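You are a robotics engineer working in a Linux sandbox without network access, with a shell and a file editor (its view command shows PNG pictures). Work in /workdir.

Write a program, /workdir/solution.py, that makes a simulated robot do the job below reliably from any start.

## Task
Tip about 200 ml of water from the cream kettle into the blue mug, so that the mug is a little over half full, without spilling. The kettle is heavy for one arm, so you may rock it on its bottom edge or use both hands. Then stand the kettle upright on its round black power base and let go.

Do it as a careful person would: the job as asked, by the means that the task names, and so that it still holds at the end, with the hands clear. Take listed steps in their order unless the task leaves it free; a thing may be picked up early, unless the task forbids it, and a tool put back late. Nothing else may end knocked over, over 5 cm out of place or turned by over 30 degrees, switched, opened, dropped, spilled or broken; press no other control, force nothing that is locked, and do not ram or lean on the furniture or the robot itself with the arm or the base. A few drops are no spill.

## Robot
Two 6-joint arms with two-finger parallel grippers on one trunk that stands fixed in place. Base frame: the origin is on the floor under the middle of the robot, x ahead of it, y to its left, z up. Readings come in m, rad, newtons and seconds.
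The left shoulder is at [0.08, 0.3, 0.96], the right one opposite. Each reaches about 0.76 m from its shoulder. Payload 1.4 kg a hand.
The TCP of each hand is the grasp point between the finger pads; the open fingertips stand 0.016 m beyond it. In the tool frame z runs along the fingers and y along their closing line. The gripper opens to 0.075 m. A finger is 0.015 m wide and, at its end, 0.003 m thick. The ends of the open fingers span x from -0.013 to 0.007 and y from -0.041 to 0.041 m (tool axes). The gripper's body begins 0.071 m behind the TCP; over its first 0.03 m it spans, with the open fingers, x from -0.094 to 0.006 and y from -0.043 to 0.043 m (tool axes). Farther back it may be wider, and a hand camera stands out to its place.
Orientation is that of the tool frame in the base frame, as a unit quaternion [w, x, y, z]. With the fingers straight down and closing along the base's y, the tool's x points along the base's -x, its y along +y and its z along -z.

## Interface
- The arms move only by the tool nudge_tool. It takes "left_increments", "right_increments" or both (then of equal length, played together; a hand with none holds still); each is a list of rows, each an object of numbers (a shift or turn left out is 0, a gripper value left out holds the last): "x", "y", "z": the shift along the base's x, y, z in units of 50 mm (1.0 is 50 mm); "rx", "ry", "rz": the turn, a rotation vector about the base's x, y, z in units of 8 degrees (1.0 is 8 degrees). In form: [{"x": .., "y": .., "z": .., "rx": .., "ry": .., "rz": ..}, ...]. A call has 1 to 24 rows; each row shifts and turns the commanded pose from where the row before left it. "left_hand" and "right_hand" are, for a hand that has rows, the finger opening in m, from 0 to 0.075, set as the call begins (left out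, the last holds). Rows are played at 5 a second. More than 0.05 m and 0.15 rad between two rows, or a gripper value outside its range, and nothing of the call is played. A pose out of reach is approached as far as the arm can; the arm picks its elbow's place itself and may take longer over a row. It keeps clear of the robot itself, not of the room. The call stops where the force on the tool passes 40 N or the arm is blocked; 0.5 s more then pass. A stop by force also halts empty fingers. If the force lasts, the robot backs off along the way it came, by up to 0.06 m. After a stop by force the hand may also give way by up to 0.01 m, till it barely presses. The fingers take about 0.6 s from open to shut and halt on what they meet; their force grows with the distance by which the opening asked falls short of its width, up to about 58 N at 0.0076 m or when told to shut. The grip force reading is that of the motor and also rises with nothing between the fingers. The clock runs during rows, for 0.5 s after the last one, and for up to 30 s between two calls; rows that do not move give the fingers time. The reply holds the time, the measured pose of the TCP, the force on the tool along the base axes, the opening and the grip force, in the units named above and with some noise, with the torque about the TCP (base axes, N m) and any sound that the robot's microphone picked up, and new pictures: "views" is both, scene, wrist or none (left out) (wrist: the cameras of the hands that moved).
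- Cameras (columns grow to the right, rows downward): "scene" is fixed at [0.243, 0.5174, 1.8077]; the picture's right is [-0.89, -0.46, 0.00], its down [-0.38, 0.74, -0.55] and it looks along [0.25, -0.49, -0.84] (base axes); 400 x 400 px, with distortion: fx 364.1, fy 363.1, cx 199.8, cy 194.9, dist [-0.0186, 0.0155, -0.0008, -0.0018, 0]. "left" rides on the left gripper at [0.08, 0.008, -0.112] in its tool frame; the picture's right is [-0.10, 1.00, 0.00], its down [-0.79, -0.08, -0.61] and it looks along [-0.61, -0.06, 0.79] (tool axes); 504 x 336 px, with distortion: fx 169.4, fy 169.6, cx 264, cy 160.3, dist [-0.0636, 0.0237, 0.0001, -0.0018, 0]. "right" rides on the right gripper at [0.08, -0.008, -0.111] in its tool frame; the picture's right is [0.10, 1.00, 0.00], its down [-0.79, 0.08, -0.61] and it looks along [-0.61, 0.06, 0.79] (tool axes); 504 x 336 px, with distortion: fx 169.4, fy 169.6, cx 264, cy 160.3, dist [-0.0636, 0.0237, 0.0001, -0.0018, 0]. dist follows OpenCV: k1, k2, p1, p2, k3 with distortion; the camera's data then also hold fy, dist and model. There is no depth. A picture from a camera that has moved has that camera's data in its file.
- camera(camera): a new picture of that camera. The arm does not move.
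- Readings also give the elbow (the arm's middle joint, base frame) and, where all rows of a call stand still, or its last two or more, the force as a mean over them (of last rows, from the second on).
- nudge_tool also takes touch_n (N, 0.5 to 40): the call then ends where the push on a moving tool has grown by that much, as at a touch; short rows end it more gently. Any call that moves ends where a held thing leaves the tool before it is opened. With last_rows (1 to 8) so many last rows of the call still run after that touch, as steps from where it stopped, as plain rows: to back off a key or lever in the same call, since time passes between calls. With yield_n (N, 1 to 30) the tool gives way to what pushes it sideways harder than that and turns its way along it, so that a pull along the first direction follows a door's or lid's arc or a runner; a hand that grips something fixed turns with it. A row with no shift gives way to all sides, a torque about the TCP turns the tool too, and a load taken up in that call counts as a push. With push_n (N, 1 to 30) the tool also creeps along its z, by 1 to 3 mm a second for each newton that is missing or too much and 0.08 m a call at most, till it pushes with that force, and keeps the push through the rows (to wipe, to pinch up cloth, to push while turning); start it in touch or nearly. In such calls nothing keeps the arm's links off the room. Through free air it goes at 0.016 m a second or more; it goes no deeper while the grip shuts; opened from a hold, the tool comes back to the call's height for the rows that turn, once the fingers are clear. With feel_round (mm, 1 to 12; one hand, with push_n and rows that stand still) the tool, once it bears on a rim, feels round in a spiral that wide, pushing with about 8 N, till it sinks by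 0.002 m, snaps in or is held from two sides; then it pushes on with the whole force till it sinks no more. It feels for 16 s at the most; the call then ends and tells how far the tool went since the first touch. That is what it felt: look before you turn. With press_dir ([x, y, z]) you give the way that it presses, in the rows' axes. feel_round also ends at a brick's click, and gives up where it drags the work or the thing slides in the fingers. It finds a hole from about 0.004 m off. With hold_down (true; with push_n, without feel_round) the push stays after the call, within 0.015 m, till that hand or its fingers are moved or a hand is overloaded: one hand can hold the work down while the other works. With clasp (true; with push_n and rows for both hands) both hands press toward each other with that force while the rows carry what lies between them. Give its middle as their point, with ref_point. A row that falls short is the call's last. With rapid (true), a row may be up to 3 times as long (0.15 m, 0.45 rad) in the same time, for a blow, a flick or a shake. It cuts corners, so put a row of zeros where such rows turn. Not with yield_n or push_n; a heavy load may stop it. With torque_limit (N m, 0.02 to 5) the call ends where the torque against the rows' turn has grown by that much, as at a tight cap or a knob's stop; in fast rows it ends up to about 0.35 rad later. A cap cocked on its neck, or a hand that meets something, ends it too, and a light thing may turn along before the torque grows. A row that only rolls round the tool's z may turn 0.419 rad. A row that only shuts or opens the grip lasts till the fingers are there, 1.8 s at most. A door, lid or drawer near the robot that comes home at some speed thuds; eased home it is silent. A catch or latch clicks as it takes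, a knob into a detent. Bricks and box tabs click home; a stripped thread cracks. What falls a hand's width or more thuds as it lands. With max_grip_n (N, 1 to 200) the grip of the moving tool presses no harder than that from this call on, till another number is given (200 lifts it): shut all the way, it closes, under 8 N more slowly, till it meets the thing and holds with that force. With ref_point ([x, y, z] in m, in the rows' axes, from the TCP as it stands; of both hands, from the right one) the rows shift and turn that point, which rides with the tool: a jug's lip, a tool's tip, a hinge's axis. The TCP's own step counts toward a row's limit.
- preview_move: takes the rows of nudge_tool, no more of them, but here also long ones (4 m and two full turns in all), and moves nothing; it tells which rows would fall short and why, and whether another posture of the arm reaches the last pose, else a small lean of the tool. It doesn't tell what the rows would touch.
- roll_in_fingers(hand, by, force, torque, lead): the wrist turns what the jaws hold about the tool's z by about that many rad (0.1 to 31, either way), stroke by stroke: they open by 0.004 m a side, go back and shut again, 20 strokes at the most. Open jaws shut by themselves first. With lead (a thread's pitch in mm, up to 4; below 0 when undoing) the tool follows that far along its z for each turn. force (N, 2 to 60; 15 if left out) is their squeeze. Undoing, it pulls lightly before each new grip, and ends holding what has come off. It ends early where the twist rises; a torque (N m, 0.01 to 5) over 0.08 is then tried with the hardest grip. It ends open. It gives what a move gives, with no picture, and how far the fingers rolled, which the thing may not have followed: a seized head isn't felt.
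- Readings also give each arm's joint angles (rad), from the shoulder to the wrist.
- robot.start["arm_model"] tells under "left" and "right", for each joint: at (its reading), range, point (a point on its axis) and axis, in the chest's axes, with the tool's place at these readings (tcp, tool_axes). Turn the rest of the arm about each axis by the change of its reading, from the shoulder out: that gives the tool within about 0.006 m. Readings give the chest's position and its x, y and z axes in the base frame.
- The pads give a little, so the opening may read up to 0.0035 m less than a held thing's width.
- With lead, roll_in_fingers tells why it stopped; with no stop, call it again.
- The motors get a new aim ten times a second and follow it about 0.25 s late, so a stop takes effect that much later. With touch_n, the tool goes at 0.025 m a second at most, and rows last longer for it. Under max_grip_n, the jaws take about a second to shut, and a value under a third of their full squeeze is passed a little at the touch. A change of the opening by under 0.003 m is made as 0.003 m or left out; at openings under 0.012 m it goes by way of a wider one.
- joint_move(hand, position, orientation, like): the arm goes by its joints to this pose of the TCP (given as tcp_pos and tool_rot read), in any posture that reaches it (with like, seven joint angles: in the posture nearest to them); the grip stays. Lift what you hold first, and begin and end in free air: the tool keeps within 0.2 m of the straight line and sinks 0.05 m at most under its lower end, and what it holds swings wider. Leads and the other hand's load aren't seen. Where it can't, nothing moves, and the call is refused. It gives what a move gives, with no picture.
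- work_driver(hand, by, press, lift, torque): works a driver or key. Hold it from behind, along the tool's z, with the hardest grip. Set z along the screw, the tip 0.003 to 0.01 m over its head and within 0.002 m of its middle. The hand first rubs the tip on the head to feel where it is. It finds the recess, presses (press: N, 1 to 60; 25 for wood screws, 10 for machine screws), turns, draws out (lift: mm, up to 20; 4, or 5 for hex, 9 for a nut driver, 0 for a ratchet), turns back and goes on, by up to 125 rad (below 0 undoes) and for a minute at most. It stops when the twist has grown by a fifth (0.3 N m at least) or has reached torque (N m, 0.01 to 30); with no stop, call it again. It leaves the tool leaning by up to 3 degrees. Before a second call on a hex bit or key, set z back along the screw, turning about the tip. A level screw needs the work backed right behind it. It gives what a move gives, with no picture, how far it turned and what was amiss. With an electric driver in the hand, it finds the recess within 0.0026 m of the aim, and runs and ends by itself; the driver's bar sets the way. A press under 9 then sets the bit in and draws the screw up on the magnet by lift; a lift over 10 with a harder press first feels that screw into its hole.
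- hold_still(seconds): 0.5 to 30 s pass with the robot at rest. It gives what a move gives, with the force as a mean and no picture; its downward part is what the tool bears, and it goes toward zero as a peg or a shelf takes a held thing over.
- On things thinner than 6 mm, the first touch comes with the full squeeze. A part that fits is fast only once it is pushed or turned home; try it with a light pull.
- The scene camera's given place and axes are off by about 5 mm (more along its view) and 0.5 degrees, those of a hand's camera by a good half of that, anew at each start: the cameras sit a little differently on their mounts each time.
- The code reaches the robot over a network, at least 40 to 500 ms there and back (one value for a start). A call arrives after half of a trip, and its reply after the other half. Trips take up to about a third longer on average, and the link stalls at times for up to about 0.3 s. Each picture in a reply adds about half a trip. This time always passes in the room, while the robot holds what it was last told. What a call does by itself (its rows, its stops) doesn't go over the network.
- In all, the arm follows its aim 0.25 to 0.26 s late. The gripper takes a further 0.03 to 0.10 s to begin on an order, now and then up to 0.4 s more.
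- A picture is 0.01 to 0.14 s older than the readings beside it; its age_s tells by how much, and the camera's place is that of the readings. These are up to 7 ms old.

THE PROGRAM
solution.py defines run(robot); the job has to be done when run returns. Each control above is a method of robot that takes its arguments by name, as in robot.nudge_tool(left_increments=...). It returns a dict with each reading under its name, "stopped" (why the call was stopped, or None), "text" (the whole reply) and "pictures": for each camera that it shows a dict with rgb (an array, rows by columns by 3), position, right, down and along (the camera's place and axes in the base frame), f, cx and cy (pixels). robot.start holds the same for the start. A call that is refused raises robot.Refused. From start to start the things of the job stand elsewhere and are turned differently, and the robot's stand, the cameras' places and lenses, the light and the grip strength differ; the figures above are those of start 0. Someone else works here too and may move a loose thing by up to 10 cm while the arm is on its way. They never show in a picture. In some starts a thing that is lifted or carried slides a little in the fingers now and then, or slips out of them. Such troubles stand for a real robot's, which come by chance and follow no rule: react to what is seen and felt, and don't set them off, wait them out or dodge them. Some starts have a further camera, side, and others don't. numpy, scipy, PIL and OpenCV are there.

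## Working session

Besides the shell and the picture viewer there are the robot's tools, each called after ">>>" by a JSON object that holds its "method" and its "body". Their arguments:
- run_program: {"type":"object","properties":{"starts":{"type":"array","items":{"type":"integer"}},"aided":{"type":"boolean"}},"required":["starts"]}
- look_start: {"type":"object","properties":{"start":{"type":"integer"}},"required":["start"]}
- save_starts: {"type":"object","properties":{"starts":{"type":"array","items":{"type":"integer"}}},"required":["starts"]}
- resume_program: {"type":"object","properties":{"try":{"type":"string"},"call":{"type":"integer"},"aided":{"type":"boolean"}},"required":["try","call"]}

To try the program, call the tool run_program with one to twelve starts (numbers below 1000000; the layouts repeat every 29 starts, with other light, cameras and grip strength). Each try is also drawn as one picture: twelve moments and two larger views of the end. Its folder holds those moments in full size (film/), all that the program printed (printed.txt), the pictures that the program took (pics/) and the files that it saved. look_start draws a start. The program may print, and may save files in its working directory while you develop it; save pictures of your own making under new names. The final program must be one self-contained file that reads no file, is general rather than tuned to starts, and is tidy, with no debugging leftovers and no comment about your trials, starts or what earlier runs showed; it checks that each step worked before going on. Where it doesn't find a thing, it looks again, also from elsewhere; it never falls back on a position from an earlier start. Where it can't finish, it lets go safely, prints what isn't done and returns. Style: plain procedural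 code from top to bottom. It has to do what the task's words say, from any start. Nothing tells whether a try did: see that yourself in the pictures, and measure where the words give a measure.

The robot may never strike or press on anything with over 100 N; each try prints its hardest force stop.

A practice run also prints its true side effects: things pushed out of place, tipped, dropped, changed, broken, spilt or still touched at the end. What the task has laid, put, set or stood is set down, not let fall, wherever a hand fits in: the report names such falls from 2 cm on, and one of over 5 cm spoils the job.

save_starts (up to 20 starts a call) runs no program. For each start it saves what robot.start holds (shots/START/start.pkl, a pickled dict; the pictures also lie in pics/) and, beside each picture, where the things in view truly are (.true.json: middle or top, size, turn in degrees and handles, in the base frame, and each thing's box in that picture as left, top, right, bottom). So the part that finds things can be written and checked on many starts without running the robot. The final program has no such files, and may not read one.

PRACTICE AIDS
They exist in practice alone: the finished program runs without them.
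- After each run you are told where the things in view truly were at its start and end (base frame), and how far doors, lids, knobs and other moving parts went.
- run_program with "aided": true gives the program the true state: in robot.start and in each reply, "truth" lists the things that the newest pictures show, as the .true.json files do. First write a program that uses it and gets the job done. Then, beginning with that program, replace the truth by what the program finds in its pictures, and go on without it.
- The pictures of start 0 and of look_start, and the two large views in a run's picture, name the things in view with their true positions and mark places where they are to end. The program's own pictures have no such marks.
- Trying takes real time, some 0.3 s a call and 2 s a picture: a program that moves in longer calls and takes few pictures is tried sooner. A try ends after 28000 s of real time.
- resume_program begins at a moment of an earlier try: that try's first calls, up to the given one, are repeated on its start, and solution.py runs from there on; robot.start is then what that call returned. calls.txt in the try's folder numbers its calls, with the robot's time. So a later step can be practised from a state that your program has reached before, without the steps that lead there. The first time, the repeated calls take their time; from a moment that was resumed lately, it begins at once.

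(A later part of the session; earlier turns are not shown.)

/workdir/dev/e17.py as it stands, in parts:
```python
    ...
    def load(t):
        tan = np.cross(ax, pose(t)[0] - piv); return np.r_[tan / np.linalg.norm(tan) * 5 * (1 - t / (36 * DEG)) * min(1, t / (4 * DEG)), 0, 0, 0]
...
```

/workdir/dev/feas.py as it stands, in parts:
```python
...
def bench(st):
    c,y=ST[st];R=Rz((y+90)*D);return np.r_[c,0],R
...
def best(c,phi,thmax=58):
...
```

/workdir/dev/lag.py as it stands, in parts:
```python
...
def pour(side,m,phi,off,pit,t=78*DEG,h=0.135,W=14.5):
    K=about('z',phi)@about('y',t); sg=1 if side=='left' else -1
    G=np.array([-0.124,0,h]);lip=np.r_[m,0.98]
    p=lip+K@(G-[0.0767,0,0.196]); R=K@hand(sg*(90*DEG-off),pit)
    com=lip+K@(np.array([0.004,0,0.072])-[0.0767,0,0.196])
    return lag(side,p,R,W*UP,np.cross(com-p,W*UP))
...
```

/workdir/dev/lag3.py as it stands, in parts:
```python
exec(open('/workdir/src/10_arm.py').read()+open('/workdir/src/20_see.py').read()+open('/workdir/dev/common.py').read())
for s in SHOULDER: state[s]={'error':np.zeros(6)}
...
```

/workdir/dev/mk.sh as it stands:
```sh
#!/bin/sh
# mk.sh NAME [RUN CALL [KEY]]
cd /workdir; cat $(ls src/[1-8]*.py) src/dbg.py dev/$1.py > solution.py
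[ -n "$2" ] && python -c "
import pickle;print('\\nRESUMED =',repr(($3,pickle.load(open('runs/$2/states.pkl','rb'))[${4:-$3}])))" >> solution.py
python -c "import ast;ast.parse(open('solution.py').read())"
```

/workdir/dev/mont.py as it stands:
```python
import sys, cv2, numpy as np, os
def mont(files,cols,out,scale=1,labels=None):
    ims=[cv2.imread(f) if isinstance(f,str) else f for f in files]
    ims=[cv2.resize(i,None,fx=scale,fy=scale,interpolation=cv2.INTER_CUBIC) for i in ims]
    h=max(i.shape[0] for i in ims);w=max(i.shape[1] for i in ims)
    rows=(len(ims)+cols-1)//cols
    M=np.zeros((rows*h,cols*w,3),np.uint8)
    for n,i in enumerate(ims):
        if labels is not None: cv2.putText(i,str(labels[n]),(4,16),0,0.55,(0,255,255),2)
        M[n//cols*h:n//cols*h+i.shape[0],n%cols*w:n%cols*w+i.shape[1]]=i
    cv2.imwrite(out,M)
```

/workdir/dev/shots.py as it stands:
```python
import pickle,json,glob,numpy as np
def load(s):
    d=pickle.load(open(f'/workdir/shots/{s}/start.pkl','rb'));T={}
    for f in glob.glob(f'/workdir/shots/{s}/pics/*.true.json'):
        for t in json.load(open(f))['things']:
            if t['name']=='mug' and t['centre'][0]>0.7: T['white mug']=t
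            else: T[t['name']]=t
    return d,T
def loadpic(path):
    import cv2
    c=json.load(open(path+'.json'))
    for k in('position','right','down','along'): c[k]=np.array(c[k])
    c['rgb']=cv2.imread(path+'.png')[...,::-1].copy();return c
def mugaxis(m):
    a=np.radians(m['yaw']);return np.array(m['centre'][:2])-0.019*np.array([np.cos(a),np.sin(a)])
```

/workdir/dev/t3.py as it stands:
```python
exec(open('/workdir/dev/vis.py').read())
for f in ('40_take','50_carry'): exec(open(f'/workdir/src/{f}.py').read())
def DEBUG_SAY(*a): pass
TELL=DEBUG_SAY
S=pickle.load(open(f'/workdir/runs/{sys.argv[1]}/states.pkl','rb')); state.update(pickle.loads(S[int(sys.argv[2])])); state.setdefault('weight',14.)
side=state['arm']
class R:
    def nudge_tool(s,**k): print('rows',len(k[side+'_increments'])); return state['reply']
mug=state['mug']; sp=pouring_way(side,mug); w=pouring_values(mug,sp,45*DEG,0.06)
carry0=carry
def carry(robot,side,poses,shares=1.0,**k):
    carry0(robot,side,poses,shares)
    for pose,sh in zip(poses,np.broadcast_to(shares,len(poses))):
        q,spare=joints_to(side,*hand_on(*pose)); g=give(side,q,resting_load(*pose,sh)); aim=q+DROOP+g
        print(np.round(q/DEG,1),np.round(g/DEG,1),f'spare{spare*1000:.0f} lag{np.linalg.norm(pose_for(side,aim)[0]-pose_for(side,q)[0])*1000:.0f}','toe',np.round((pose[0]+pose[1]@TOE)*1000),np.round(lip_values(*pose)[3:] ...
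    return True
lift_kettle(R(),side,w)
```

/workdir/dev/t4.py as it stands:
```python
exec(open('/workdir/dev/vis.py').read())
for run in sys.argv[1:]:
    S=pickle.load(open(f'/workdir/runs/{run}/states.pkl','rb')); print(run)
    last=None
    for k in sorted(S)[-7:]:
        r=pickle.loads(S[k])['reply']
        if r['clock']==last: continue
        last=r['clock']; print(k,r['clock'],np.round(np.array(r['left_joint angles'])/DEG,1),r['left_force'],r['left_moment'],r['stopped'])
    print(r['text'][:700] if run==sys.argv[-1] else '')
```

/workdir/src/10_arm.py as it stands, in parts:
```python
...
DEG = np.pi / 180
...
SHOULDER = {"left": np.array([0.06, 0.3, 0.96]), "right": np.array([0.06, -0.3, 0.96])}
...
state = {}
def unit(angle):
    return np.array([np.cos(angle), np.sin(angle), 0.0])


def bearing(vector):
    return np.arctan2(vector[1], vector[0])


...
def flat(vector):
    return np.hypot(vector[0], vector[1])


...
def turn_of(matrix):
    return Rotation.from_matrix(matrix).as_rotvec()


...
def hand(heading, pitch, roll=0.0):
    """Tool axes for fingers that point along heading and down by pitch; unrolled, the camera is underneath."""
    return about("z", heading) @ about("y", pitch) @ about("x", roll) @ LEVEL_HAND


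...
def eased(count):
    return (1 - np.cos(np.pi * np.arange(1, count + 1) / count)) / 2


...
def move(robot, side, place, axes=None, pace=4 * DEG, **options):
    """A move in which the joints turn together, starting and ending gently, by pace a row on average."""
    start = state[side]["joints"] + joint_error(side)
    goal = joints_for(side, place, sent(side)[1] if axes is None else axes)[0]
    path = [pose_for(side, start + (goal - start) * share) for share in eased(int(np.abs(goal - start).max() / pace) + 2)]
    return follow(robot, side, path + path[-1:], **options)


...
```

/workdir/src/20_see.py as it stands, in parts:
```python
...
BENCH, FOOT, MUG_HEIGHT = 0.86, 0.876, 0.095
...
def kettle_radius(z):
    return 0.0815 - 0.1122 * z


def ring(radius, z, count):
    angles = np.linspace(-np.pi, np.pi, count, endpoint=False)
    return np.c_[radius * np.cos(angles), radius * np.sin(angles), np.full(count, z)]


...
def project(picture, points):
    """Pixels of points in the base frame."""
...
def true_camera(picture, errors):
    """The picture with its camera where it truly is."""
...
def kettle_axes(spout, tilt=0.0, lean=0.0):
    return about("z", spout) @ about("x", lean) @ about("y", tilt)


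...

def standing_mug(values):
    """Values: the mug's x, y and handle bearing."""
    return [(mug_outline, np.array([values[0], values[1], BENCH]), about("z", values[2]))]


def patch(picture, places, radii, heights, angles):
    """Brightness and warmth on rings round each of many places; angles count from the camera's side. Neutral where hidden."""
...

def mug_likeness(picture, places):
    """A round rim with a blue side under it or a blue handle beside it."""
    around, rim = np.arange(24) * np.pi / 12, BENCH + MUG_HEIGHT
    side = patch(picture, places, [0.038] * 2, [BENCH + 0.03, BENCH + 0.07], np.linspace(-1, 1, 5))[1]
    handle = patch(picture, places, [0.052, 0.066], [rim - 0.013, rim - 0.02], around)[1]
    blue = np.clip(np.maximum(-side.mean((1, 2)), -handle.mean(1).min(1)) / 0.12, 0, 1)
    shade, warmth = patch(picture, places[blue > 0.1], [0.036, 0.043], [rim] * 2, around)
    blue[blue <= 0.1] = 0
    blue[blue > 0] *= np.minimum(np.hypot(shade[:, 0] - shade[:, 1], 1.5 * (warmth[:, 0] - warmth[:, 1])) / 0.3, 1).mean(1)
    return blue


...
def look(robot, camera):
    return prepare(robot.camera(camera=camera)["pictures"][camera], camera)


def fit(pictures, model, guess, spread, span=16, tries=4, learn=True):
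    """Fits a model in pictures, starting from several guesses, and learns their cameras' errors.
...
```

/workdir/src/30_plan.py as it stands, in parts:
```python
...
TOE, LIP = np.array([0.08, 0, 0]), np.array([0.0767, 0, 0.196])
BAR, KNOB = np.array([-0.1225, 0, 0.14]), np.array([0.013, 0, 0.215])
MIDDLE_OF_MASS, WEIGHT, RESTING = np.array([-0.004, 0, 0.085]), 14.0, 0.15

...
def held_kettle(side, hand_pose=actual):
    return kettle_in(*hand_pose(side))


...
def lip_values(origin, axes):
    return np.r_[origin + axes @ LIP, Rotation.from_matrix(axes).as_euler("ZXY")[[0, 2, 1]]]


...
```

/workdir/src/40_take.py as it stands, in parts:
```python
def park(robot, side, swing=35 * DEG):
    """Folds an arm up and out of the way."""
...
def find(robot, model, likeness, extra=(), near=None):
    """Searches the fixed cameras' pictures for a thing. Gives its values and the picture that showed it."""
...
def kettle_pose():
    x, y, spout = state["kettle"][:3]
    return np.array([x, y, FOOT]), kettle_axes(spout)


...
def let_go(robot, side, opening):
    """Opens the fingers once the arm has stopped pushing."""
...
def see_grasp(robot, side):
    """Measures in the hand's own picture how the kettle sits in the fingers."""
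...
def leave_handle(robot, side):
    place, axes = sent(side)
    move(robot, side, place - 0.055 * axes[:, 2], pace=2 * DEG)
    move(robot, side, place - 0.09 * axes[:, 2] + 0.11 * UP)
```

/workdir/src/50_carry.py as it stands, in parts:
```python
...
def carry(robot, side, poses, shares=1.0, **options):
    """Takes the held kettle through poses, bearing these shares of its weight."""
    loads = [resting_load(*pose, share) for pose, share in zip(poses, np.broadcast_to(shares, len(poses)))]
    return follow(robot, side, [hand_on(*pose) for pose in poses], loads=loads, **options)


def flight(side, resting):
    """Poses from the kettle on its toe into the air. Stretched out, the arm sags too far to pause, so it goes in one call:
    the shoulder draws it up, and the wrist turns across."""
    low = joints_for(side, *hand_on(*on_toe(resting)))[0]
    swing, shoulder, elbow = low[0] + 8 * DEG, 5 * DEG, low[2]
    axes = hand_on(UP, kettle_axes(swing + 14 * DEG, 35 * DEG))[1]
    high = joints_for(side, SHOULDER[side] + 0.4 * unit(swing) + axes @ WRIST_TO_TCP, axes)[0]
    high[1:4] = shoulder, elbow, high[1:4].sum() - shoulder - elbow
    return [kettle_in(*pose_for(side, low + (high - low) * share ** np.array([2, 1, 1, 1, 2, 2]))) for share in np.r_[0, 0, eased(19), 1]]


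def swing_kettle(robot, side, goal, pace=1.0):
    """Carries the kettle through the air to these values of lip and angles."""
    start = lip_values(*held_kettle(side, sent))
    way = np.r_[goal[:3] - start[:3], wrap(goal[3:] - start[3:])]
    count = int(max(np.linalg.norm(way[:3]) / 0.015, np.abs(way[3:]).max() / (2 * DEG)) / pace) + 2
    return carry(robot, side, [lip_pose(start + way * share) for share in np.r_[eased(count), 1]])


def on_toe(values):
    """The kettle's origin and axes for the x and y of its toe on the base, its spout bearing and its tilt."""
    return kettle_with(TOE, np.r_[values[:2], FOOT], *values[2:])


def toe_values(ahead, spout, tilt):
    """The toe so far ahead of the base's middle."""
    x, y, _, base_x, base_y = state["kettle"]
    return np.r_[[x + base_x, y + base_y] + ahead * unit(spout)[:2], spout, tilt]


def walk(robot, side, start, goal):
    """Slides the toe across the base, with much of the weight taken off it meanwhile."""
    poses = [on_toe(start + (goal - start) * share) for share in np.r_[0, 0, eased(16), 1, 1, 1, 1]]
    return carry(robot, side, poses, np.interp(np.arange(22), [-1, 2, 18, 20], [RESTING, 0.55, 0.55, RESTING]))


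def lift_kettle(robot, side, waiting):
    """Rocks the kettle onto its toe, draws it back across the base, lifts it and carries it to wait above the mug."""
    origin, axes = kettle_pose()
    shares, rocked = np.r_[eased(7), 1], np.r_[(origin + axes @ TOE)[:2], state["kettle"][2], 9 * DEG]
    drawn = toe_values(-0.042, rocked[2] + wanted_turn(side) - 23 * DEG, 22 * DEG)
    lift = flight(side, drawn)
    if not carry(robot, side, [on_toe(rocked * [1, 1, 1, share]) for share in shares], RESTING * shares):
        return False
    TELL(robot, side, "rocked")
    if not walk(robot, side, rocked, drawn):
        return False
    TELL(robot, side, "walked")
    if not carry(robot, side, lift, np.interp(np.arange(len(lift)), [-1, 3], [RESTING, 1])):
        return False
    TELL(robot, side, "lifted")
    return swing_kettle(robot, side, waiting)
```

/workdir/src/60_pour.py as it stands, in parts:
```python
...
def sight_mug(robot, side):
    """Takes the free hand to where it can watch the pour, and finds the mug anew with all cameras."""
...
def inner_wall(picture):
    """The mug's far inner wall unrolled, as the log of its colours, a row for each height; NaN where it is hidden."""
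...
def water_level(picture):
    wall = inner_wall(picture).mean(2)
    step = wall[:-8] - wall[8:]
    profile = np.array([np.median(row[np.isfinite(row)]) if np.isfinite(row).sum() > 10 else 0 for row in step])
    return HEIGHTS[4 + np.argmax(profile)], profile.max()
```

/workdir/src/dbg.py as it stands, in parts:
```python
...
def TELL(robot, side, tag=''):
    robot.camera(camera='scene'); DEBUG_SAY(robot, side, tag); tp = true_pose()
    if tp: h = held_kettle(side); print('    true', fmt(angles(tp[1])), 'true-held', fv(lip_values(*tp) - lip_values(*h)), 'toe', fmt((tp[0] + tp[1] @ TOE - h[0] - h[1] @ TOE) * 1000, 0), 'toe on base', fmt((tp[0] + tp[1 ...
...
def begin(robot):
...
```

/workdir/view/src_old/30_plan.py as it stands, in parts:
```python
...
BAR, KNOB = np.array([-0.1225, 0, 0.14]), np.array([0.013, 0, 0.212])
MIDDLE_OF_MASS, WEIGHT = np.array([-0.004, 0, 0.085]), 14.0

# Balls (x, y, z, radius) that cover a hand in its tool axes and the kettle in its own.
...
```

>>> {"method": "run_program", "body": {"starts": [10,2], "aided": true}}

```text
start 10: the program ran to its end; ended at 279 s after 182 calls; force stops 0; side effects: kettle tipped; kettle is still touched; picture: runs/056_start10/film.png
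truly, at the start (base frame, m): kettle middle [0.76, -0.013, 0.974], turned -90.0 degrees; mug middle [0.448, 0.079, 0.907], turned -61.0 degrees; kettle base middle [0.76, 0.018, 0.871], turned -90.0 degrees; bench tuner power key middle [0.564, -0.296, 0.882], slid to -0.0 (shut 0.0, open 0.002); bench tuner middle [0.56, -0.25, 0.87], turned -90.0 degrees; ukulele g string middle [0.428, -0.328, 0.929], slid to -0.0 (shut 0.0, open 0.003); ukulele c string middle [0.417, -0.328, 0.929], slid to -0.0 (shut 0.0, open 0.003); ukulele e string middle [0.405, -0.327, 0.929], slid to -0.0 (shut 0.0, open 0.003); ukulele a string middle [0.394, -0.327, 0.929], slid to -0.0 (shut 0.0, open 0.003); ukulele middle [0.41, -0.341, 0.894], turned 178.0 degrees; metronome tempo knob middle [0.622, -0.26, 0.896], turned to 135.0 degrees (shut 0.0, open 270.0); metronome run knob middle [0.622, -0.2, 0.896], turned to 0.0 degrees (shut 0.0, open 90.0); metronome rod middle [0.641, -0.23, 0.99], turned to -0.0 degrees (shut -30.0, open 30.0); metronome middle [0.678, -0.23, 0.965], turned -90.0 degrees; parts scale tare key middle [0.64, -0.455, 0.884], slid to -0.0 (shut 0.0, open 0.002); foam windscreen middle [0.54, -0.53, 0.889]
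truly, at the end (base frame, m): kettle middle [0.282, 0.075, 1.164], turned -174.0 degrees; mug middle [0.448, 0.079, 0.907], turned -61.0 degrees; kettle base middle [0.76, 0.018, 0.871], turned -90.0 degrees; kettle lid middle [0.368, 0.08, 1.222], turned to -0.0 degrees (shut 0.0, open 82.0); kettle switch middle [0.206, 0.167, 1.126], turned to -0.0 degrees (shut 0.0, open 14.0); ukulele a string middle [0.394, -0.327, 0.929], slid to -0.0 (shut 0.0, open 0.003); ukulele a peg middle [0.362, -0.527, 0.898], turned to 0.0 degrees (shut -180.0, open 180.0); ukulele e string middle [0.405, -0.327, 0.929], slid to -0.0 (shut 0.0, open 0.003); ukulele c string middle [0.417, -0.328, 0.929], slid to -0.0 (shut 0.0, open 0.003); ukulele g string middle [0.428, -0.328, 0.929], slid to -0.0 (shut 0.0, open 0.003); ukulele e peg middle [0.36, -0.563, 0.898], turned to 0.0 degrees (shut -180.0, open 180.0); ukulele middle [0.41, -0.341, 0.894], turned 178.0 degrees; foam windscreen middle [0.54, -0.53, 0.889]; hand microphone middle [0.39, -0.729, 0.884], turned 95.0 degrees; bench tuner power key middle [0.564, -0.296, 0.882], slid to -0.0 (shut 0.0, open 0.002); hand microphone middle [0.49, -0.719, 0.884], turned 88.0 degrees
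truly, parts that move: bench tuner power key slides from 0 (shut) to 2 (open) mm: -0 at the start, -0 to -0 on the way, -0 at the end; ukulele g string slides from 0 (shut) to 3 (open) mm: -0 at the start, -0 to -0 on the way, -0 at the end; ukulele c string slides from 0 (shut) to 3 (open) mm: -0 at the start, -0 to -0 on the way, -0 at the end; ukulele e string slides from 0 (shut) to 3 (open) mm: -0 at the start, -0 to -0 on the way, -0 at the end; ukulele a string slides from 0 (shut) to 3 (open) mm: -0 at the start, -0 to -0 on the way, -0 at the end; metronome tempo knob turns from 0 (shut) to 270 (open) degrees: 135 at the start, 135 to 135 on the way, 135 at the end; metronome run knob turns from 0 (shut) to 90 (open) degrees: 0 at the start, 0 to 0 on the way, 0 at the end; metronome rod turns from -30 (shut) to 30 (open) degrees: -0 at the start, -1.4 to -0 on the way, -1.4 at the end
-0.8 -3.2 -0.3] toe [4 1 8] toe on base [84 -3 -1]
walked #93 t199 e[13 10 -9] r[1 -1 3] w24.2 lag53 F[3 -1 -7] K[0.700 0.011] y-165 t18 B[0.760 0.018] y-90
    true [14.7 18.1 1.9] true-held [-2 -3 8][-0.6 -2.9 0.9] toe [6 3 5] toe on base [-15 12 -2]
lifted #95 t204 e[-3 -1 6] r[-0 -1 -0] w23.9 lag81 F[6 -2 -11] K[0.477 0.075] y-176 t36 B[0.760 0.018] y-90
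    true [1.9 35.4 3.4] true-held [-5 -4 -6][-1.6 1.0 3.7] toe [-8 9 -4] toe on base [-278 74 204]
waiting #97 t208 e[-1 1 -3] r[1 1 0] w23.5 lag69 F[3 0 -11] K[0.311 0.082] y-170 t45 B[0.760 0.018] y-90
    true [5.9 45.0 3.8] true-held [-3 -4 -4][-2.4 -0.5 3.3] toe [-3 10 -5] toe on base [-462 118 121]
mug True [4 -2]
#107 t52.0 true50.6 seenTrue miss[-8 9 4] true lip[-8 -12 233] mugTrue lev73.0 -0.005
#111 t56.0 true56.0 seenTrue miss[-2 1 2] true lip[-14 -2 195] mugTrue lev68.5 -0.005
#115 t60.0 true59.1 seenTrue miss[-5 3 -3] true lip[-11 -4 189] mugTrue lev69.0 -0.003
#119 t62.0 true63.5 seenTrue miss[4 -0 5] true lip[-20 -1 174] mugTrue lev74.0 -0.001
#123 t64.0 true65.1 seenTrue miss[-1 -1 1] true lip[-16 0 172] mugTrue lev76.0 -0.004
#127 t66.0 true67.1 seenTrue miss[-1 -1 2] true lip[-15 0 165] mugTrue lev65.5 -0.007
#131 t68.0 true68.4 seenTrue miss[-3 0 -2] true lip[-13 -2 164] mugTrue lev69.5 -0.003
#135 t70.0 true69.5 seenTrue miss[-5 2 -6] true lip[-11 -3 162] mugTrue lev71.5 -0.005
#139 t71.0 true71.4 seenTrue miss[1 -1 6] true lip[-16 0 147] mugTrue lev62.5 -0.007
#143 t72.0 true72.3 seenTrue miss[1 -0 -1] true lip[-16 1 150] mugTrue lev64.0 -0.002
#147 t73.0 true73.2 seenTrue miss[1 -1 -0] true lip[-16 0 146] mugTrue lev14.5 0.286
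#151 t74.0 true74.0 seenTrue miss[1 2 -5] true lip[-16 -3 147] mugTrue lev21.0 0.203
#155 t75.0 true74.7 seenTrue miss[-1 1 -1] true lip[-15 -2 141] mugTrue lev25.5 0.194
#159 t76.0 true75.8 seenTrue miss[1 1 -2] true lip[-17 -1 138] mugTrue lev31.5 0.149
#163 t77.0 true77.0 seenTrue miss[1 1 0] true lip[-17 -1 132] mugTrue lev40.0 0.096
#167 t78.0 true77.1 seenTrue miss[-1 2 -5] true lip[-15 -3 134] mugTrue lev47.0 0.093
#171 t79.0 true78.6 seenTrue miss[1 1 -2] true lip[-18 -2 128] mugTrue lev53.5 0.093
#175 t80.0 true79.5 seenTrue miss[0 1 -1] true lip[-16 -1 126] mugTrue lev59.5 0.079
level (np.float64(0.06100000000000005), np.float32(0.022963047))
poured #182 t279 e[-6 3 14] r[-1 -3 0] w23.0 lag64 F[-1 1 -15] K[0.313 0.078] y-174 t41 B[0.760 0.018] y-90
    true [4.7 41.0 1.7] true-held [-2 -7 -2][-3.1 -0.9 3.0] toe [-1 8 -4] toe on base [-452 101 141]

start 2: the program ran to its end; ended at 196 s after 93 calls; force stops 0; side effects: kettle tipped; kettle is still touched; picture: runs/056_start2/film.png
truly, at the start (base frame, m): kettle middle [0.794, 0.068, 0.974], turned -45.0 degrees; mug middle [0.451, -0.103, 0.907], turned 45.0 degrees; kettle base middle [0.772, 0.091, 0.871], turned -45.0 degrees; ukulele middle [0.779, -0.41, 0.894], turned -137.0 degrees; cleaning sponge middle [0.587, -0.007, 0.875]; plug middle [0.511, 0.61, 0.886], turned -45.0 degrees; tap head middle [0.585, 0.514, 1.009], turned to 0.0 degrees (shut 0.0, open 85.0); ukulele a string middle [0.757, -0.412, 0.929], slid to -0.0 (shut 0.0, open 0.003); ukulele e string middle [0.765, -0.404, 0.929], slid to -0.0 (shut 0.0, open 0.003); ukulele c string middle [0.774, -0.397, 0.929], slid to -0.0 (shut 0.0, open 0.003); ukulele g string middle [0.782, -0.389,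 0.929], slid to -0.0 (shut 0.0, open 0.003); picks drawer middle [0.748, -0.242, 0.66], slid to 0.0 (shut 0.0, open 0.35); bench tuner middle [0.82, -0.24, 0.87], turned -45.0 degrees; kettle switch middle [0.743, -0.017, 0.898], turned to 0.0 degrees (shut 0.0, open 14.0)
truly, at the end (base frame, m): kettle middle [0.488, 0.119, 1.103], turned -168.0 degrees; mug middle [0.451, -0.103, 0.907], turned 45.0 degrees; kettle base middle [0.773, 0.089, 0.871], turned -45.0 degrees; kettle lid middle [0.585, 0.119, 1.143], turned to -0.0 degrees (shut 0.0, open 82.0); kettle switch middle [0.408, 0.214, 1.087], turned to -0.0 degrees (shut 0.0, open 14.0); cleaning sponge middle [0.587, -0.007, 0.875]
truly, parts that move: tap head turns from 0 (shut) to 85 (open) degrees: 0 at the start, 0 to 0 on the way, 0 at the end; ukulele a string slides from 0 (shut) to 3 (open) mm: -0 at the start, -0 to -0 on the way, -0 at the end; ukulele e string slides from 0 (shut) to 3 (open) mm: -0 at the start, -0 to -0 on the way, -0 at the end; ukulele c string slides from 0 (shut) to 3 (open) mm: -0 at the start, -0 to -0 on the way, -0 at the end; ukulele g string slides from 0 (shut) to 3 (open) mm: -0 at the start, -0 to -0 on the way, -0 at the end; picks drawer slides from 0 (shut) to 350 (open) mm: 0 at the start, 0 to 0 on the way, 0 at the end; kettle switch turns from 0 (shut) to 14 (open) degrees: 0 at the start, 0 to 0 on the way, -0 at the end; room light switch rocker turns from -7 (shut) to 7 (open) degrees: 7 at the start, 7 to 7 on the way, 7 at the end
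knob spare 19 turn -41 #20 t38 e[2 5 4] r[-1 -1 1] w21.9 lag10 F[3 -2 1] K[0.773 0.090] y-45 t0 B[0.772 0.090] y-45
turned #21 t42 e[1 -1 4] r[-0 -1 0] w21.6 lag12 F[-9 0 -0] K[0.770 0.087] y-77 t0 B[0.772 0.090] y-45
knob spare 20 turn -35 #39 t80 e[2 4 -1] r[-0 -0 0] w21.9 lag6 F[-3 1 1] K[0.770 0.087] y-77 t0 B[0.772 0.090] y-45
turned #40 t84 e[2 1 -0] r[0 -0 1] w22.1 lag10 F[-5 0 -1] K[0.769 0.086] y-110 t0 B[0.772 0.090] y-45
knob spare 17 turn -29 #57 t120 e[1 3 0] r[-0 -0 1] w22.1 lag6 F[-2 0 1] K[0.769 0.086] y-110 t0 B[0.772 0.090] y-45
turned #58 t124 e[1 2 1] r[0 -1 1] w22.1 lag11 F[-10 3 -0] K[0.768 0.085] y-137 t0 B[0.772 0.090] y-46
mug True True [-5 1]
handle #87 t182 e[1 1 -3] r[-2 2 1] w25.9 lag4 F[-4 2 0] K[0.771 0.085] y-137 t0 B[0.772 0.090] y-46
rocked #90 t185 e[1 5 -9] r[0 1 0] w24.6 lag67 F[-12 1 -5] K[0.789 0.096] y-138 t6 B[0.773 0.089] y-45
    true [42.4 6.5 1.0] true-held [13 -14 10][-1.2 -3.0 0.0] toe [21 -7 9] toe on base [85 -4 -2]
walked #92 t190 e[13 12 -14] r[2 -1 3] w24.6 lag52 F[-0 -0 -8] K[0.721 0.084] y-159 t17 B[0.773 0.089] y-45
    true [20.5 17.1 1.7] true-held [17 -7 10][-1.2 -3.0 0.6] toe [25 -1 7] toe on base [-3 17 -2]
The left arm was stopped: stopped in row 22 (left hand): the arm was blocked; the commanded pose is now the measured
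```

```bash
cd /workdir; python dev/t3.py 056_start2 88 | awk 'NR%4==1 || /rows/' | tail -18; python dev/t4.py 056_start2 | head -8; python - <<'E'
import pickle,sys
exec(open('/workdir/dev/vis.py').read())
S=pickle.load(open('/workdir/runs/056_start2/states.pkl','rb')); st=pickle.loads(S[93]); print(np.round(st['errors'][:6]/DEG,1), st['grasp'][0], np.round(turn_of(st['grasp'][1]@hand(-85*DEG,-5*DEG).T)/DEG,1))
print(st['left']['told'][0], np.round(st['left']['joints']/DEG,1), st['reply']['left_tcp_pos'])
E
cat runs/056_start2/fits.txt
```

```text
[-17.2  41.6  77.5 -37.8 -29.2 -15.2] [  0.5  -4.3  -3.3 -13.1   1.2   4.2] spare78 lag125 toe [799. 130. 876.] [38. 12.  0.]
[-14.9  36.4  82.9 -37.8 -40.7 -20.5] [  0.4  -4.   -3.1 -12.2   1.4   3.8] spare91 lag108 toe [763. 105. 876.] [28. 17.  0.]
[-13.3  34.3  83.8 -36.4 -50.2 -24.9] [  0.3  -3.7  -3.  -11.1   1.5   3.4] spare93 lag93 toe [732.  84. 876.] [20. 21.  0.]
[-13.   34.1  83.5 -35.9 -52.6 -26.1] [  0.3  -3.7  -2.9 -10.8   1.6   3.3] spare92 lag89 toe [724.  79. 876.] [18. 22.  0.]
rows 22
[-13.   33.3  83.5 -35.  -52.6 -26.1] [  0.   -6.3  -4.9 -18.3   1.1   5.6] spare92 lag151 toe [722.  79. 881.] [18. 22.  0.]
[-12.6  27.2  83.5 -28.4 -53.4 -26.6] [  0.   -6.1  -4.9 -18.1   1.    5.5] spare92 lag145 toe [699.  85. 919.] [18. 23.  0.]
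[-10.6  17.6  83.5 -18.1 -57.4 -29.3] [  0.   -5.6  -4.8 -17.    1.1   4.9] spare92 lag128 toe [647.  97. 970.] [16. 26.  0.]
[ -7.3   8.5  83.5  -8.3 -64.1 -33.9] [  0.   -4.8  -4.4 -15.    1.1   3.9] spare92 lag102 toe [ 576.  112. 1010.] [12. 31.  0.]
[ -5.1   3.7  83.5  -3.2 -68.7 -37.1] [ -0.   -4.4  -4.2 -13.5   1.2   3.3] spare92 lag86 toe [ 531.  120. 1028.] [10. 35.  0.]
rows 24
rows 1
[ -6.5   1.8  85.5  -3.  -69.3 -37.7] [  0.   -4.2  -4.2 -13.2   1.1   3.1] spare98 lag82 toe [ 511.  107. 1027.] [ 8. 36. -0.]
[-11.4  -2.2  90.   -2.8 -69.9 -38.9] [ -0.   -4.   -4.1 -12.8   1.    2.8] spare110 lag77 toe [ 466.   72. 1023.] [ 2. 37. -0.]
[-19.2  -5.8  93.9  -2.2 -69.6 -40.5] [  0.   -3.8  -4.1 -12.4   0.8   2.3] spare121 lag73 toe [ 405.   25. 1016.] [-5. 40. -0.]
[-28.2  -7.   95.6  -1.8 -68.1 -42.2] [  0.   -3.7  -4.  -12.2   0.7   1.8] spare126 lag73 toe [ 347.  -20. 1011.] [-13.  42.  -0.]
[-35.1  -6.1  95.3  -1.9 -66.6 -43.6] [  0.   -3.8  -4.  -12.1   0.6   1.4] spare125 lag75 toe [ 306.  -52. 1006.] [-18.  44.   0.]
[-37.7  -5.5  94.9  -2.  -66.1 -44.1] [ -0.   -3.8  -4.  -12.1   0.5   1.3] spare124 lag76 toe [ 292.  -64. 1005.] [-20.  45.  -0.]
056_start2
87 182.5 [ 21.3  46.1   0.   79.9 -45.8  69.6   3.3] [-4.2, 2.5, 0.3] [-0.49, 0.21, -0.04] None
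89 185.1 [ 17.9  47.8   0.   69.1 -34.1  66.6  13.1] [-11.5, 1.3, -5.2] [-0.25, -0.07, 0.03] None
91 190.4 [ 12.1  36.1   0.   81.8 -34.2  39.3  23.6] [-0.4, -0.5, -7.7] [0.06, -0.39, 0.14] None
93 196.2 [ 5.3  7.7  0.  83.8 11.3 23.1 36.7] [2.1, 0.4, -11.9] [-0.38, 0.29, 0.1] stopped in row 22 (left hand): the arm was blocked; the commanded pose is now the measured one
clock: 196.2
left_tcp_pos: [0.4493, 0.0996, 1.2151]
left_tool_rot: [0.331, 0.155, 0.721, -0.589]
[ 0.7  1.5 -0.1  3.6  0.5 -1. ] [-0.1197 -0.0035  0.1394] [0.5 3.8 0.3]
[0.394  0.1066 1.3607] [ -5.1   3.5  81.    0.1 -69.5 -38. ] [0.4493, 0.0996, 1.2151]
  fit0 fingers le[0.0 0.0 0.0 0.0 0.0 0.0]q0.91/1.00 d[]
  fit1 fingers ri[0.0 0.0 0.0 0.0 0.0 0.0]q0.79/1.00 d[]
  fit2 standing_ scq0.85/1.00 le[0.5 0.6 1.0 3.0 0.6 -1.1]q0.91/0.97 d[4 -2 -2 0 -0] err[-8 2]0
  fit3 standing_ scq0.82/0.81 le[0.7 1.3 0.6 3.0 0.3 -0.7]q0.82/0.67 d[3 -2 3 -0 -0] err[-5 -0]0
  fit4 standing_ scq0.86/1.00 le[0.7 1.4 0.3 3.1 0.2 -0.7]q0.80/0.87 d[-1 -0 0 1 1] err[-6 -1]-0
  fit5 standing_ scq0.84/0.78 le[0.4 1.3 0.1 3.3 0.3 -0.7]q0.69/0.66 d[-1 0 4 0 1] err[-7 -1]0
  fit6 standing_ scq0.76/1.00 le[0.5 1.4 0.1 3.5 0.4 -0.9]q0.82/0.83 d[-1 -0 -5 1 1] err[-7 -0]-0
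  fit7 standing_ scq0.71/0.83 le[0.4 1.4 0.1 3.4 0.4 -1.0]q0.68/0.62 d[-0 0 -5 0 1] err[-7 0]-0
  fit8 standing_ scq0.77/1.00 le[0.5 1.4 0.1 3.5 0.4 -1.0]q0.84/0.87 d[-0 -0 -2 1 1] err[-7 1]0
  fit9 standing_ scq0.69/1.00 siq0.84/1.00 ri[-0.4 -0.2 0.8 1.9 -1.0 -0.6]q0.89/1.00 d[6 -0 -25]
  fit10 standing_ scq0.69/1.00 siq0.83/1.00 ri[-0.4 -0.2 0.8 2.0 -0.9 -0.7]q0.85/1.00 d[0 0 -1]
  fit11 standing_ scq0.77/1.00 le[0.8 1.3 0.0 3.5 0.4 -1.0]q0.85/0.86 d[-0 -0 -2 1 1] err[-6 3]0
  fit12 standing_ scq0.78/0.95 le[0.7 1.5 -0.1 3.6 0.5 -1.0]q0.79/0.70 d[-0 0 -1 1 1] err[-6 4]0
  fit13 kettle_in le[0.7 1.5 -0.1 3.6 0.5 -1.0]q0.63/0.38 d[-4 2 -2 -6 -22 8]
```

```bash
cd /workdir; python - <<'E'
s=open('src/20_see.py').read()
s=s.replace('''def standing_mug(values):''','''def resting_kettle(values):
    """Values: x and y of the middle of the kettle's foot, its spout bearing, tilt and lean, and the base's x and y."""
    axes = kettle_axes(*values[2:5])
    return [(kettle_outline, np.r_[values[:2], FOOT + kettle_radius(0) * flat(axes[:, 2])], axes),
            (covered_base_outline, np.r_[values[5:], FOOT], np.eye(3))]


def bare_base(values):
    return [(base_outline, np.r_[values[:2], FOOT], np.eye(3))]


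def standing_mug(values):''')
s=s.replace('''def mug_likeness(''','''def base_likeness(picture, places):
    """A dark disc on a lighter bench."""
    around = np.arange(16) * np.pi / 8
    inside = patch(picture, places, [0.05, 0.078], [FOOT] * 2, around)[0]
    return patch(picture, places, [0.105], [BENCH], around)[0].mean((1, 2)) - inside.mean((1, 2))


def mug_likeness(''')
open('src/20_see.py','w').write(s)

s=open('src/50_carry.py').read()
a=s.index('def toe_values(')
s=s[:a]+'''def toe_values(ahead, spout, tilt):
    """The toe so far ahead of the base's middle."""
    return np.r_[state["base"] + ahead * unit(spout)[:2], spout, tilt]


def handy_spout(side):
    """The spout's bearing at which this hand reaches the standing kettle's handle best."""
    return bearing(np.r_[state["base"], 0] - SHOULDER[side]) + 58 * DEG


def rock(robot, side, values, upward):
    """Tips the standing kettle onto its toe, or lets it down from there."""
    shares = np.r_[eased(7), 1] if upward else np.r_[1 - eased(10), 0, 0]
    return carry(robot, side, [on_toe(values * [1, 1, 1, share]) for share in shares], RESTING * shares)


def walk(robot, side, start, goal, shares, rows=16):
    """Slides the toe across the base. The hand bears these shares of the weight before, meanwhile and after."""
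    poses = [on_toe(start + (goal - start) * share) for share in np.r_[0, 0, eased(rows), 1, 1, 1, 1]]
    return carry(robot, side, poses, np.interp(np.arange(rows + 6), [-1, 2, rows + 2, rows + 4], np.array(shares)[[0, 1, 1, 2]]))


def lift_kettle(robot, side):
    """Rocks the kettle onto its toe and draws it back across the base, near enough for the shoulder to lift it."""
    origin, axes = kettle_pose()
    state["base"] = state["kettle"][:2] + state["kettle"][3:]
    rocked = np.r_[(origin + axes @ TOE)[:2], state["kettle"][2], 9 * DEG]
    drawn = toe_values(-0.05, handy_spout(side) - 23 * DEG, 22 * DEG)
    lift = flight(side, drawn)
    if not rock(robot, side, rocked, True):
        return False
    TELL(robot, side, "rocked")
    if not walk(robot, side, rocked, drawn, (RESTING, 0.55, POISED)):
        return False
    TELL(robot, side, "walked")
    return carry(robot, side, lift, np.interp(np.arange(len(lift)), [-1, 2], [POISED, 1]))


def sight_base(robot):
    values, picture = find(robot, bare_base, base_likeness, near=state["base"])
    if values is not None:
        state["base"] = fit([picture], bare_base, values[:2], [0.01, 0.01], 4, 1, learn=False)
    return values is not None


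def land_kettle(robot, side):
    """Brings the kettle down with its toe on the middle of the base."""
    landing = toe_values(-0.005, handy_spout(side) - 23 * DEG, 22 * DEG)
    poses = flight(side, landing)[::-1]
    if not swing_kettle(robot, side, lip_values(*poses[0])):
        return None
    TELL(robot, side, "aloft")
    carry(robot, side, poses, np.interp(np.arange(len(poses)), [15, 19, 21], [1, 0.85, POISED]))
    TELL(robot, side, "landed")
    return landing


def seat_miss(robot, side):
    """How far the kettle's foot is from the middle of the base and how much it leans, as the cameras show it; or None."""
    guess = np.r_[held_kettle(side)[0][:2], lip_values(*held_kettle(side))[3], 0, 0, state["base"]]
    pictures = [look(robot, camera) for camera in state["fixed"][::-1]]
    values = fit(pictures, resting_kettle, guess, [0.01, 0.01, 4 * DEG, 2 * DEG, 2 * DEG, 0.006, 0.006], 8, 4, learn=False)
    return None if values is None else (values[:2] - values[5:], flat(values[3:5]))


def seat_kettle(robot, side, landing):
    """Slides the toe to the base's far rim and lets the kettle down; shifts it till it stands in the middle."""
    seat = toe_values(TOE[0], handy_spout(side), 10 * DEG)
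    walk(robot, side, landing, seat, (POISED, 0.85, RESTING))
    TELL(robot, side, "forward")
    for _ in range(4):
        rock(robot, side, seat, False)
        TELL(robot, side, "down")
        miss, lean = seat_miss(robot, side)
        print("seat", miss, lean / DEG)
        if flat(miss) < 0.005 and lean < 1.5 * DEG:
            return True
        rock(robot, side, seat, True)
        walk(robot, side, seat, seat - np.r_[miss, 0, 0], (RESTING, 0.9, RESTING), 4)
        seat -= np.r_[miss, 0, 0]
    return False
'''
s=s.replace("low[0] + 8 * DEG, 5 * DEG, low[2]","low[0] + 8 * DEG, 0.0, min(low[2], 75 * DEG)")
open('src/50_carry.py','w').write(s)
s=open('src/30_plan.py').read()
s=s.replace("MIDDLE_OF_MASS, WEIGHT, RESTING = np.array([-0.004, 0, 0.085]), 14.0, 0.15","MIDDLE_OF_MASS, WEIGHT = np.array([-0.004, 0, 0.085]), 14.0\nRESTING, POISED = 0.15, 0.35")
open('src/30_plan.py','w').write(s)
E
cat > dev/e31.py <<'E'
def back_test(robot, side):
    state['weight'] = WEIGHT - 2
    state.setdefault('base', state["kettle"][:2] + state["kettle"][3:]); b = state['base']
    print('base', sight_base(robot), state['base'] - b, see_grasp(robot, side))
    landing = land_kettle(robot, side)
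    print(seat_kettle(robot, side, landing)); let_go(robot, side, 0.05); TELL(robot, side, 'free'); leave_handle(robot, side); park(robot, side); TELL(robot, side, 'end')
E
cat dev/e31.py > dev/e32.py; cat >> dev/e32.py <<'E'
def run(robot):
    robot = begin(robot); back_test(robot, state['arm'])
E
sh dev/mk.sh e32 056_start10 182
```

```text
(no output)
```

>>> {"method": "resume_program", "body": {"try": "056_start10", "call": 182, "aided": true}}

```text
start 10: the program ran to its end; ended at 333 s after 32 calls; force stops 0; side effects: none; picture: runs/057_start10/film.png
truly, at the start (base frame, m): kettle middle [0.76, -0.013, 0.974], turned -90.0 degrees; mug middle [0.448, 0.079, 0.907], turned -61.0 degrees; kettle base middle [0.76, 0.018, 0.871], turned -90.0 degrees; bench tuner power key middle [0.564, -0.296, 0.882], slid to -0.0 (shut 0.0, open 0.002); bench tuner middle [0.56, -0.25, 0.87], turned -90.0 degrees; ukulele g string middle [0.428, -0.328, 0.929], slid to -0.0 (shut 0.0, open 0.003); ukulele c string middle [0.417, -0.328, 0.929], slid to -0.0 (shut 0.0, open 0.003); ukulele e string middle [0.405, -0.327, 0.929], slid to -0.0 (shut 0.0, open 0.003); ukulele a string middle [0.394, -0.327, 0.929], slid to -0.0 (shut 0.0, open 0.003); ukulele middle [0.41, -0.341, 0.894], turned 178.0 degrees; metronome tempo knob middle [0.622, -0.26, 0.896], turned to 135.0 degrees (shut 0.0, open 270.0); metronome run knob middle [0.622, -0.2, 0.896], turned to 0.0 degrees (shut 0.0, open 90.0); metronome rod middle [0.641, -0.23, 0.99], turned to -0.0 degrees (shut -30.0, open 30.0); metronome middle [0.678, -0.23, 0.965], turned -90.0 degrees; parts scale tare key middle [0.64, -0.455, 0.884], slid to -0.0 (shut 0.0, open 0.002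); foam windscreen middle [0.54, -0.53, 0.889]
truly, at the end (base frame, m): kettle middle [0.737, 0.0, 0.974], turned -139.0 degrees; mug middle [0.448, 0.079, 0.907], turned -61.0 degrees; kettle base middle [0.76, 0.018, 0.871], turned -90.0 degrees; ukulele a string middle [0.394, -0.327, 0.929], slid to -0.0 (shut 0.0, open 0.003); ukulele a peg middle [0.362, -0.527, 0.898], turned to 0.0 degrees (shut -180.0, open 180.0); ukulele e string middle [0.405, -0.327, 0.929], slid to -0.0 (shut 0.0, open 0.003); ukulele c string middle [0.417, -0.328, 0.929], slid to -0.0 (shut 0.0, open 0.003); ukulele e peg middle [0.36, -0.563, 0.898], turned to 0.0 degrees (shut -180.0, open 180.0); ukulele g string middle [0.428, -0.328, 0.929], slid to -0.0 (shut 0.0, open 0.003); ukulele middle [0.41, -0.341, 0.894], turned 178.0 degrees; foam windscreen middle [0.54, -0.53, 0.889]; hand microphone middle [0.39, -0.729, 0.884], turned 95.0 degrees; bench tuner power key middle [0.564, -0.296, 0.882], slid to -0.0 (shut 0.0, open 0.002); hand microphone middle [0.49, -0.719, 0.884], turned 88.0 degrees; bench tuner middle [0.56, -0.25, 0.87], turned -90.0 degrees; parts scale tare key middle [0.64, -0.455, 0.884], slid to -0.0 (shut 0.0, open 0.002)
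truly, parts that move: bench tuner power key slides from 0 (shut) to 2 (open) mm: -0 at the start, -0 to -0 on the way, -0 at the end; ukulele g string slides from 0 (shut) to 3 (open) mm: -0 at the start, -0 to -0 on the way, -0 at the end; ukulele c string slides from 0 (shut) to 3 (open) mm: -0 at the start, -0 to -0 on the way, -0 at the end; ukulele e string slides from 0 (shut) to 3 (open) mm: -0 at the start, -0 to -0 on the way, -0 at the end; ukulele a string slides from 0 (shut) to 3 (open) mm: -0 at the start, -0 to -0 on the way, -0 at the end; metronome tempo knob turns from 0 (shut) to 270 (open) degrees: 135 at the start, 135 to 135 on the way, 135 at the end; metronome run knob turns from 0 (shut) to 90 (open) degrees: 0 at the start, 0 to 0 on the way, 0 at the end; metronome rod turns from -30 (shut) to 30 (open) degrees: -0 at the start, -1.4 to -0 on the way, -1.4 at the end
base True [0.001 0.002] True
aloft #186 t284 e[4 0 -2] r[0 -1 0] w23.0 lag58 F[-4 -0 -17] K[0.438 0.098] y-174 t35 B[0.760 0.018] y-90
    true [4.8 34.9 1.7] true-held [-8 -5 -5][-1.0 0.8 1.3] toe [-11 1 -3] toe on base [-310 111 264]
landed #188 t289 e[5 3 2] r[0 -1 1] w23.0 lag51 F[-7 2 -4] K[0.720 0.014] y-165 t24 B[0.760 0.018] y-90
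    true [12.7 23.3 5.7] true-held [-7 -2 -9][-1.0 2.0 5.6] toe [-17 15 -5] toe on base [-7 17 -2]
forward #190 t295 e[4 4 3] r[1 -1 1] w23.0 lag45 F[-5 1 -3] K[0.772 0.032] y-142 t12 B[0.760 0.018] y-90
    true [36.7 10.6 5.8] true-held [-5 -5 -7][-0.3 1.6 5.8] toe [-21 8 -6] toe on base [78 16 0]
down #192 t298 e[4 4 1] r[-0 -1 1] w23.0 lag8 F[5 -2 -1] K[0.760 0.025] y-141 t1 B[0.760 0.018] y-90
    true [38.5 -0.4 1.2] true-held [-6 5 -1][1.8 0.2 2.0] toe [-11 10 -1] toe on base [85 7 2]
seat [0.001 0.007] 0.6960433736083058
down #198 t307 e[6 7 -0] r[-1 -1 1] w23.0 lag12 F[5 -1 -1] K[0.761 0.023] y-140 t0 B[0.760 0.018] y-90
    true [40.0 -0.2 0.1] true-held [-7 8 -2][2.6 0.5 1.4] toe [-12 11 -2] toe on base [85 3 0]
seat [0.001 0.005] 0.30044319024282307
down #204 t316 e[7 8 -0] r[-1 -1 2] w23.0 lag13 F[11 -3 -2] K[0.761 0.020] y-139 t0 B[0.760 0.018] y-90
    true [40.6 0.1 0.0] true-held [-8 9 -2][2.9 0.6 1.1] toe [-12 11 -2] toe on base [82 1 -0]
seat [0.001 0.002] 0.21216878553863458
True
free #209 t320 e[0 1 -0] r[-0 -0 0] w49.9 lag5 F[4 -3 -1] K[0.761 0.021] y-139 t0 B[0.760 0.018] y-90
    true [40.7 -0.1 -0.0] true-held [-8 7 -2][2.6 0.6 1.3] toe [-12 9 -2] toe on base [82 1 0]
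end #214 t333 e[-0 3 1] r[1 -0 0] w49.9 lag4 F[2 0 2] K[0.761 0.021] y-139 t0 B[0.760 0.018] y-90
    true [41.0 0.0 0.0] true-held [589 -585 -71][-72.4 -5.0 -57.8] toe [738 -504 -163] toe on base [82 2 0]
```

```bash
cd /workdir; cat > dev/lv.py <<'E'
exec(open('/workdir/dev/vis.py').read())
for f in ('40_take','50_carry','60_pour'): exec(open(f'/workdir/src/{f}.py').read())
def crop(pic,z=4):
    cam=true_camera(pic,state['errors']); u=project(cam,np.r_[state['mug'][:2],0.955]+np.vstack([ring(0.055,0,8),ring(0.02,0.04,4)])); lo=np.maximum(u.min(0),0).astype(int); hi=u.max(0).astype(int)
    return cv2.resize(pic['rgb'][lo[1]:hi[1],lo[0]:hi[0],::-1],(260,260),interpolation=cv2.INTER_CUBIC)
if __name__=='__main__':
  ims=[];names=[]
  for run in sys.argv[2:]:
    log=pickle.load(open(f'/workdir/runs/{run}/pour.pkl','rb')); n=int(sys.argv[1])
    for i in np.linspace(max(len(log)-11,0),len(log)-1,n).round().astype(int):
        pic,state['mug'],state['errors'],seen,tv=log[i][:5]
        w=np.nan_to_num(np.exp(inner_wall(pic))-10); w=np.clip(w*200/np.percentile(w,98),0,255)[::-1,:,::-1].astype(np.uint8)
        ims.append(np.vstack([crop(pic),cv2.resize(w,(260,240),interpolation=cv2.INTER_NEAREST)])); names.append(f'{run[4:]} {i}')
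  mont(ims,int(sys.argv[1]),'/workdir/view/a.png',1,names)
E
python dev/lv.py 6 056_start10
```

```text
(no output)
```

View /workdir/view/a.png

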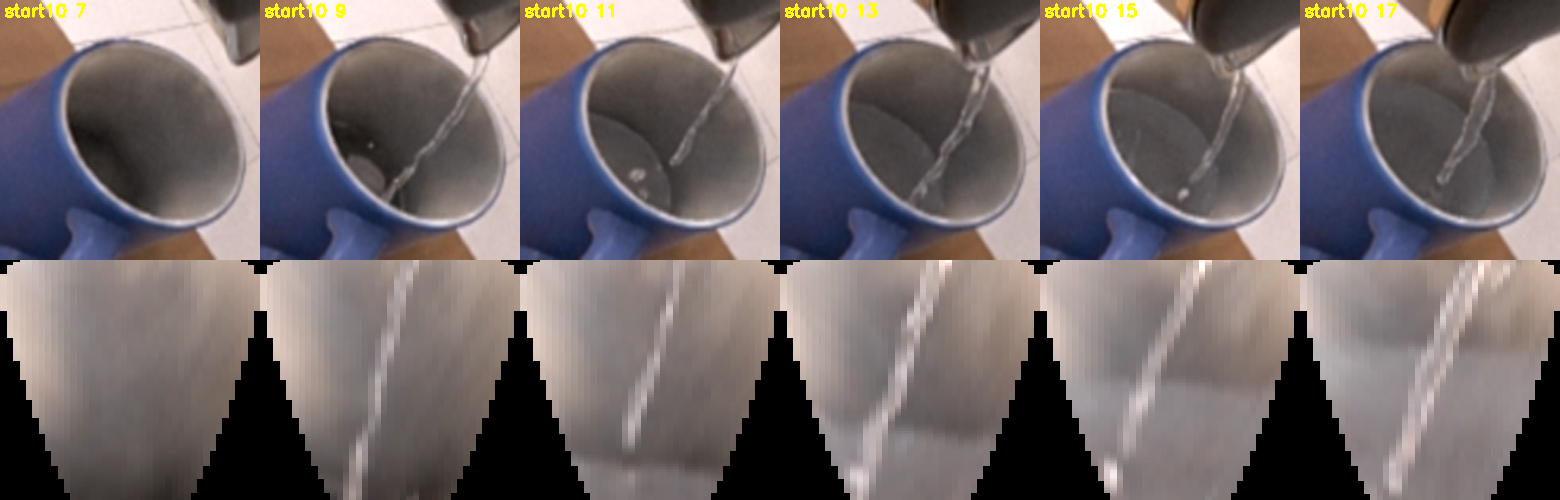

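```bash
cd /workdir; cat > dev/e33.py <<'E'
def run(robot):
    robot = begin(robot); side = 'right'; m = state['mug']
    sight_mug(robot, side); p = look(robot, side); print(water_level(p))
    pickle.dump([({k: v for k, v in p.items() if k != 'layers'}, state['mug'], state['errors'], 0, 0)], open('pour.pkl', 'wb'))
    H = hand(50 * DEG, 60 * DEG)
    move(robot, side, np.r_[m[0] - 0.02, m[1] - 0.11, 1.05], H); move(robot, side, np.r_[m[0] - 0.02, m[1] - 0.1, 0.935], H)
    move(robot, side, np.r_[m[0] - 0.01, m[1] + 0.08, 0.935], H); robot.hold_still(seconds=8)
E
sh dev/mk.sh e33 057_start10 214
```

```text
(no output)
```

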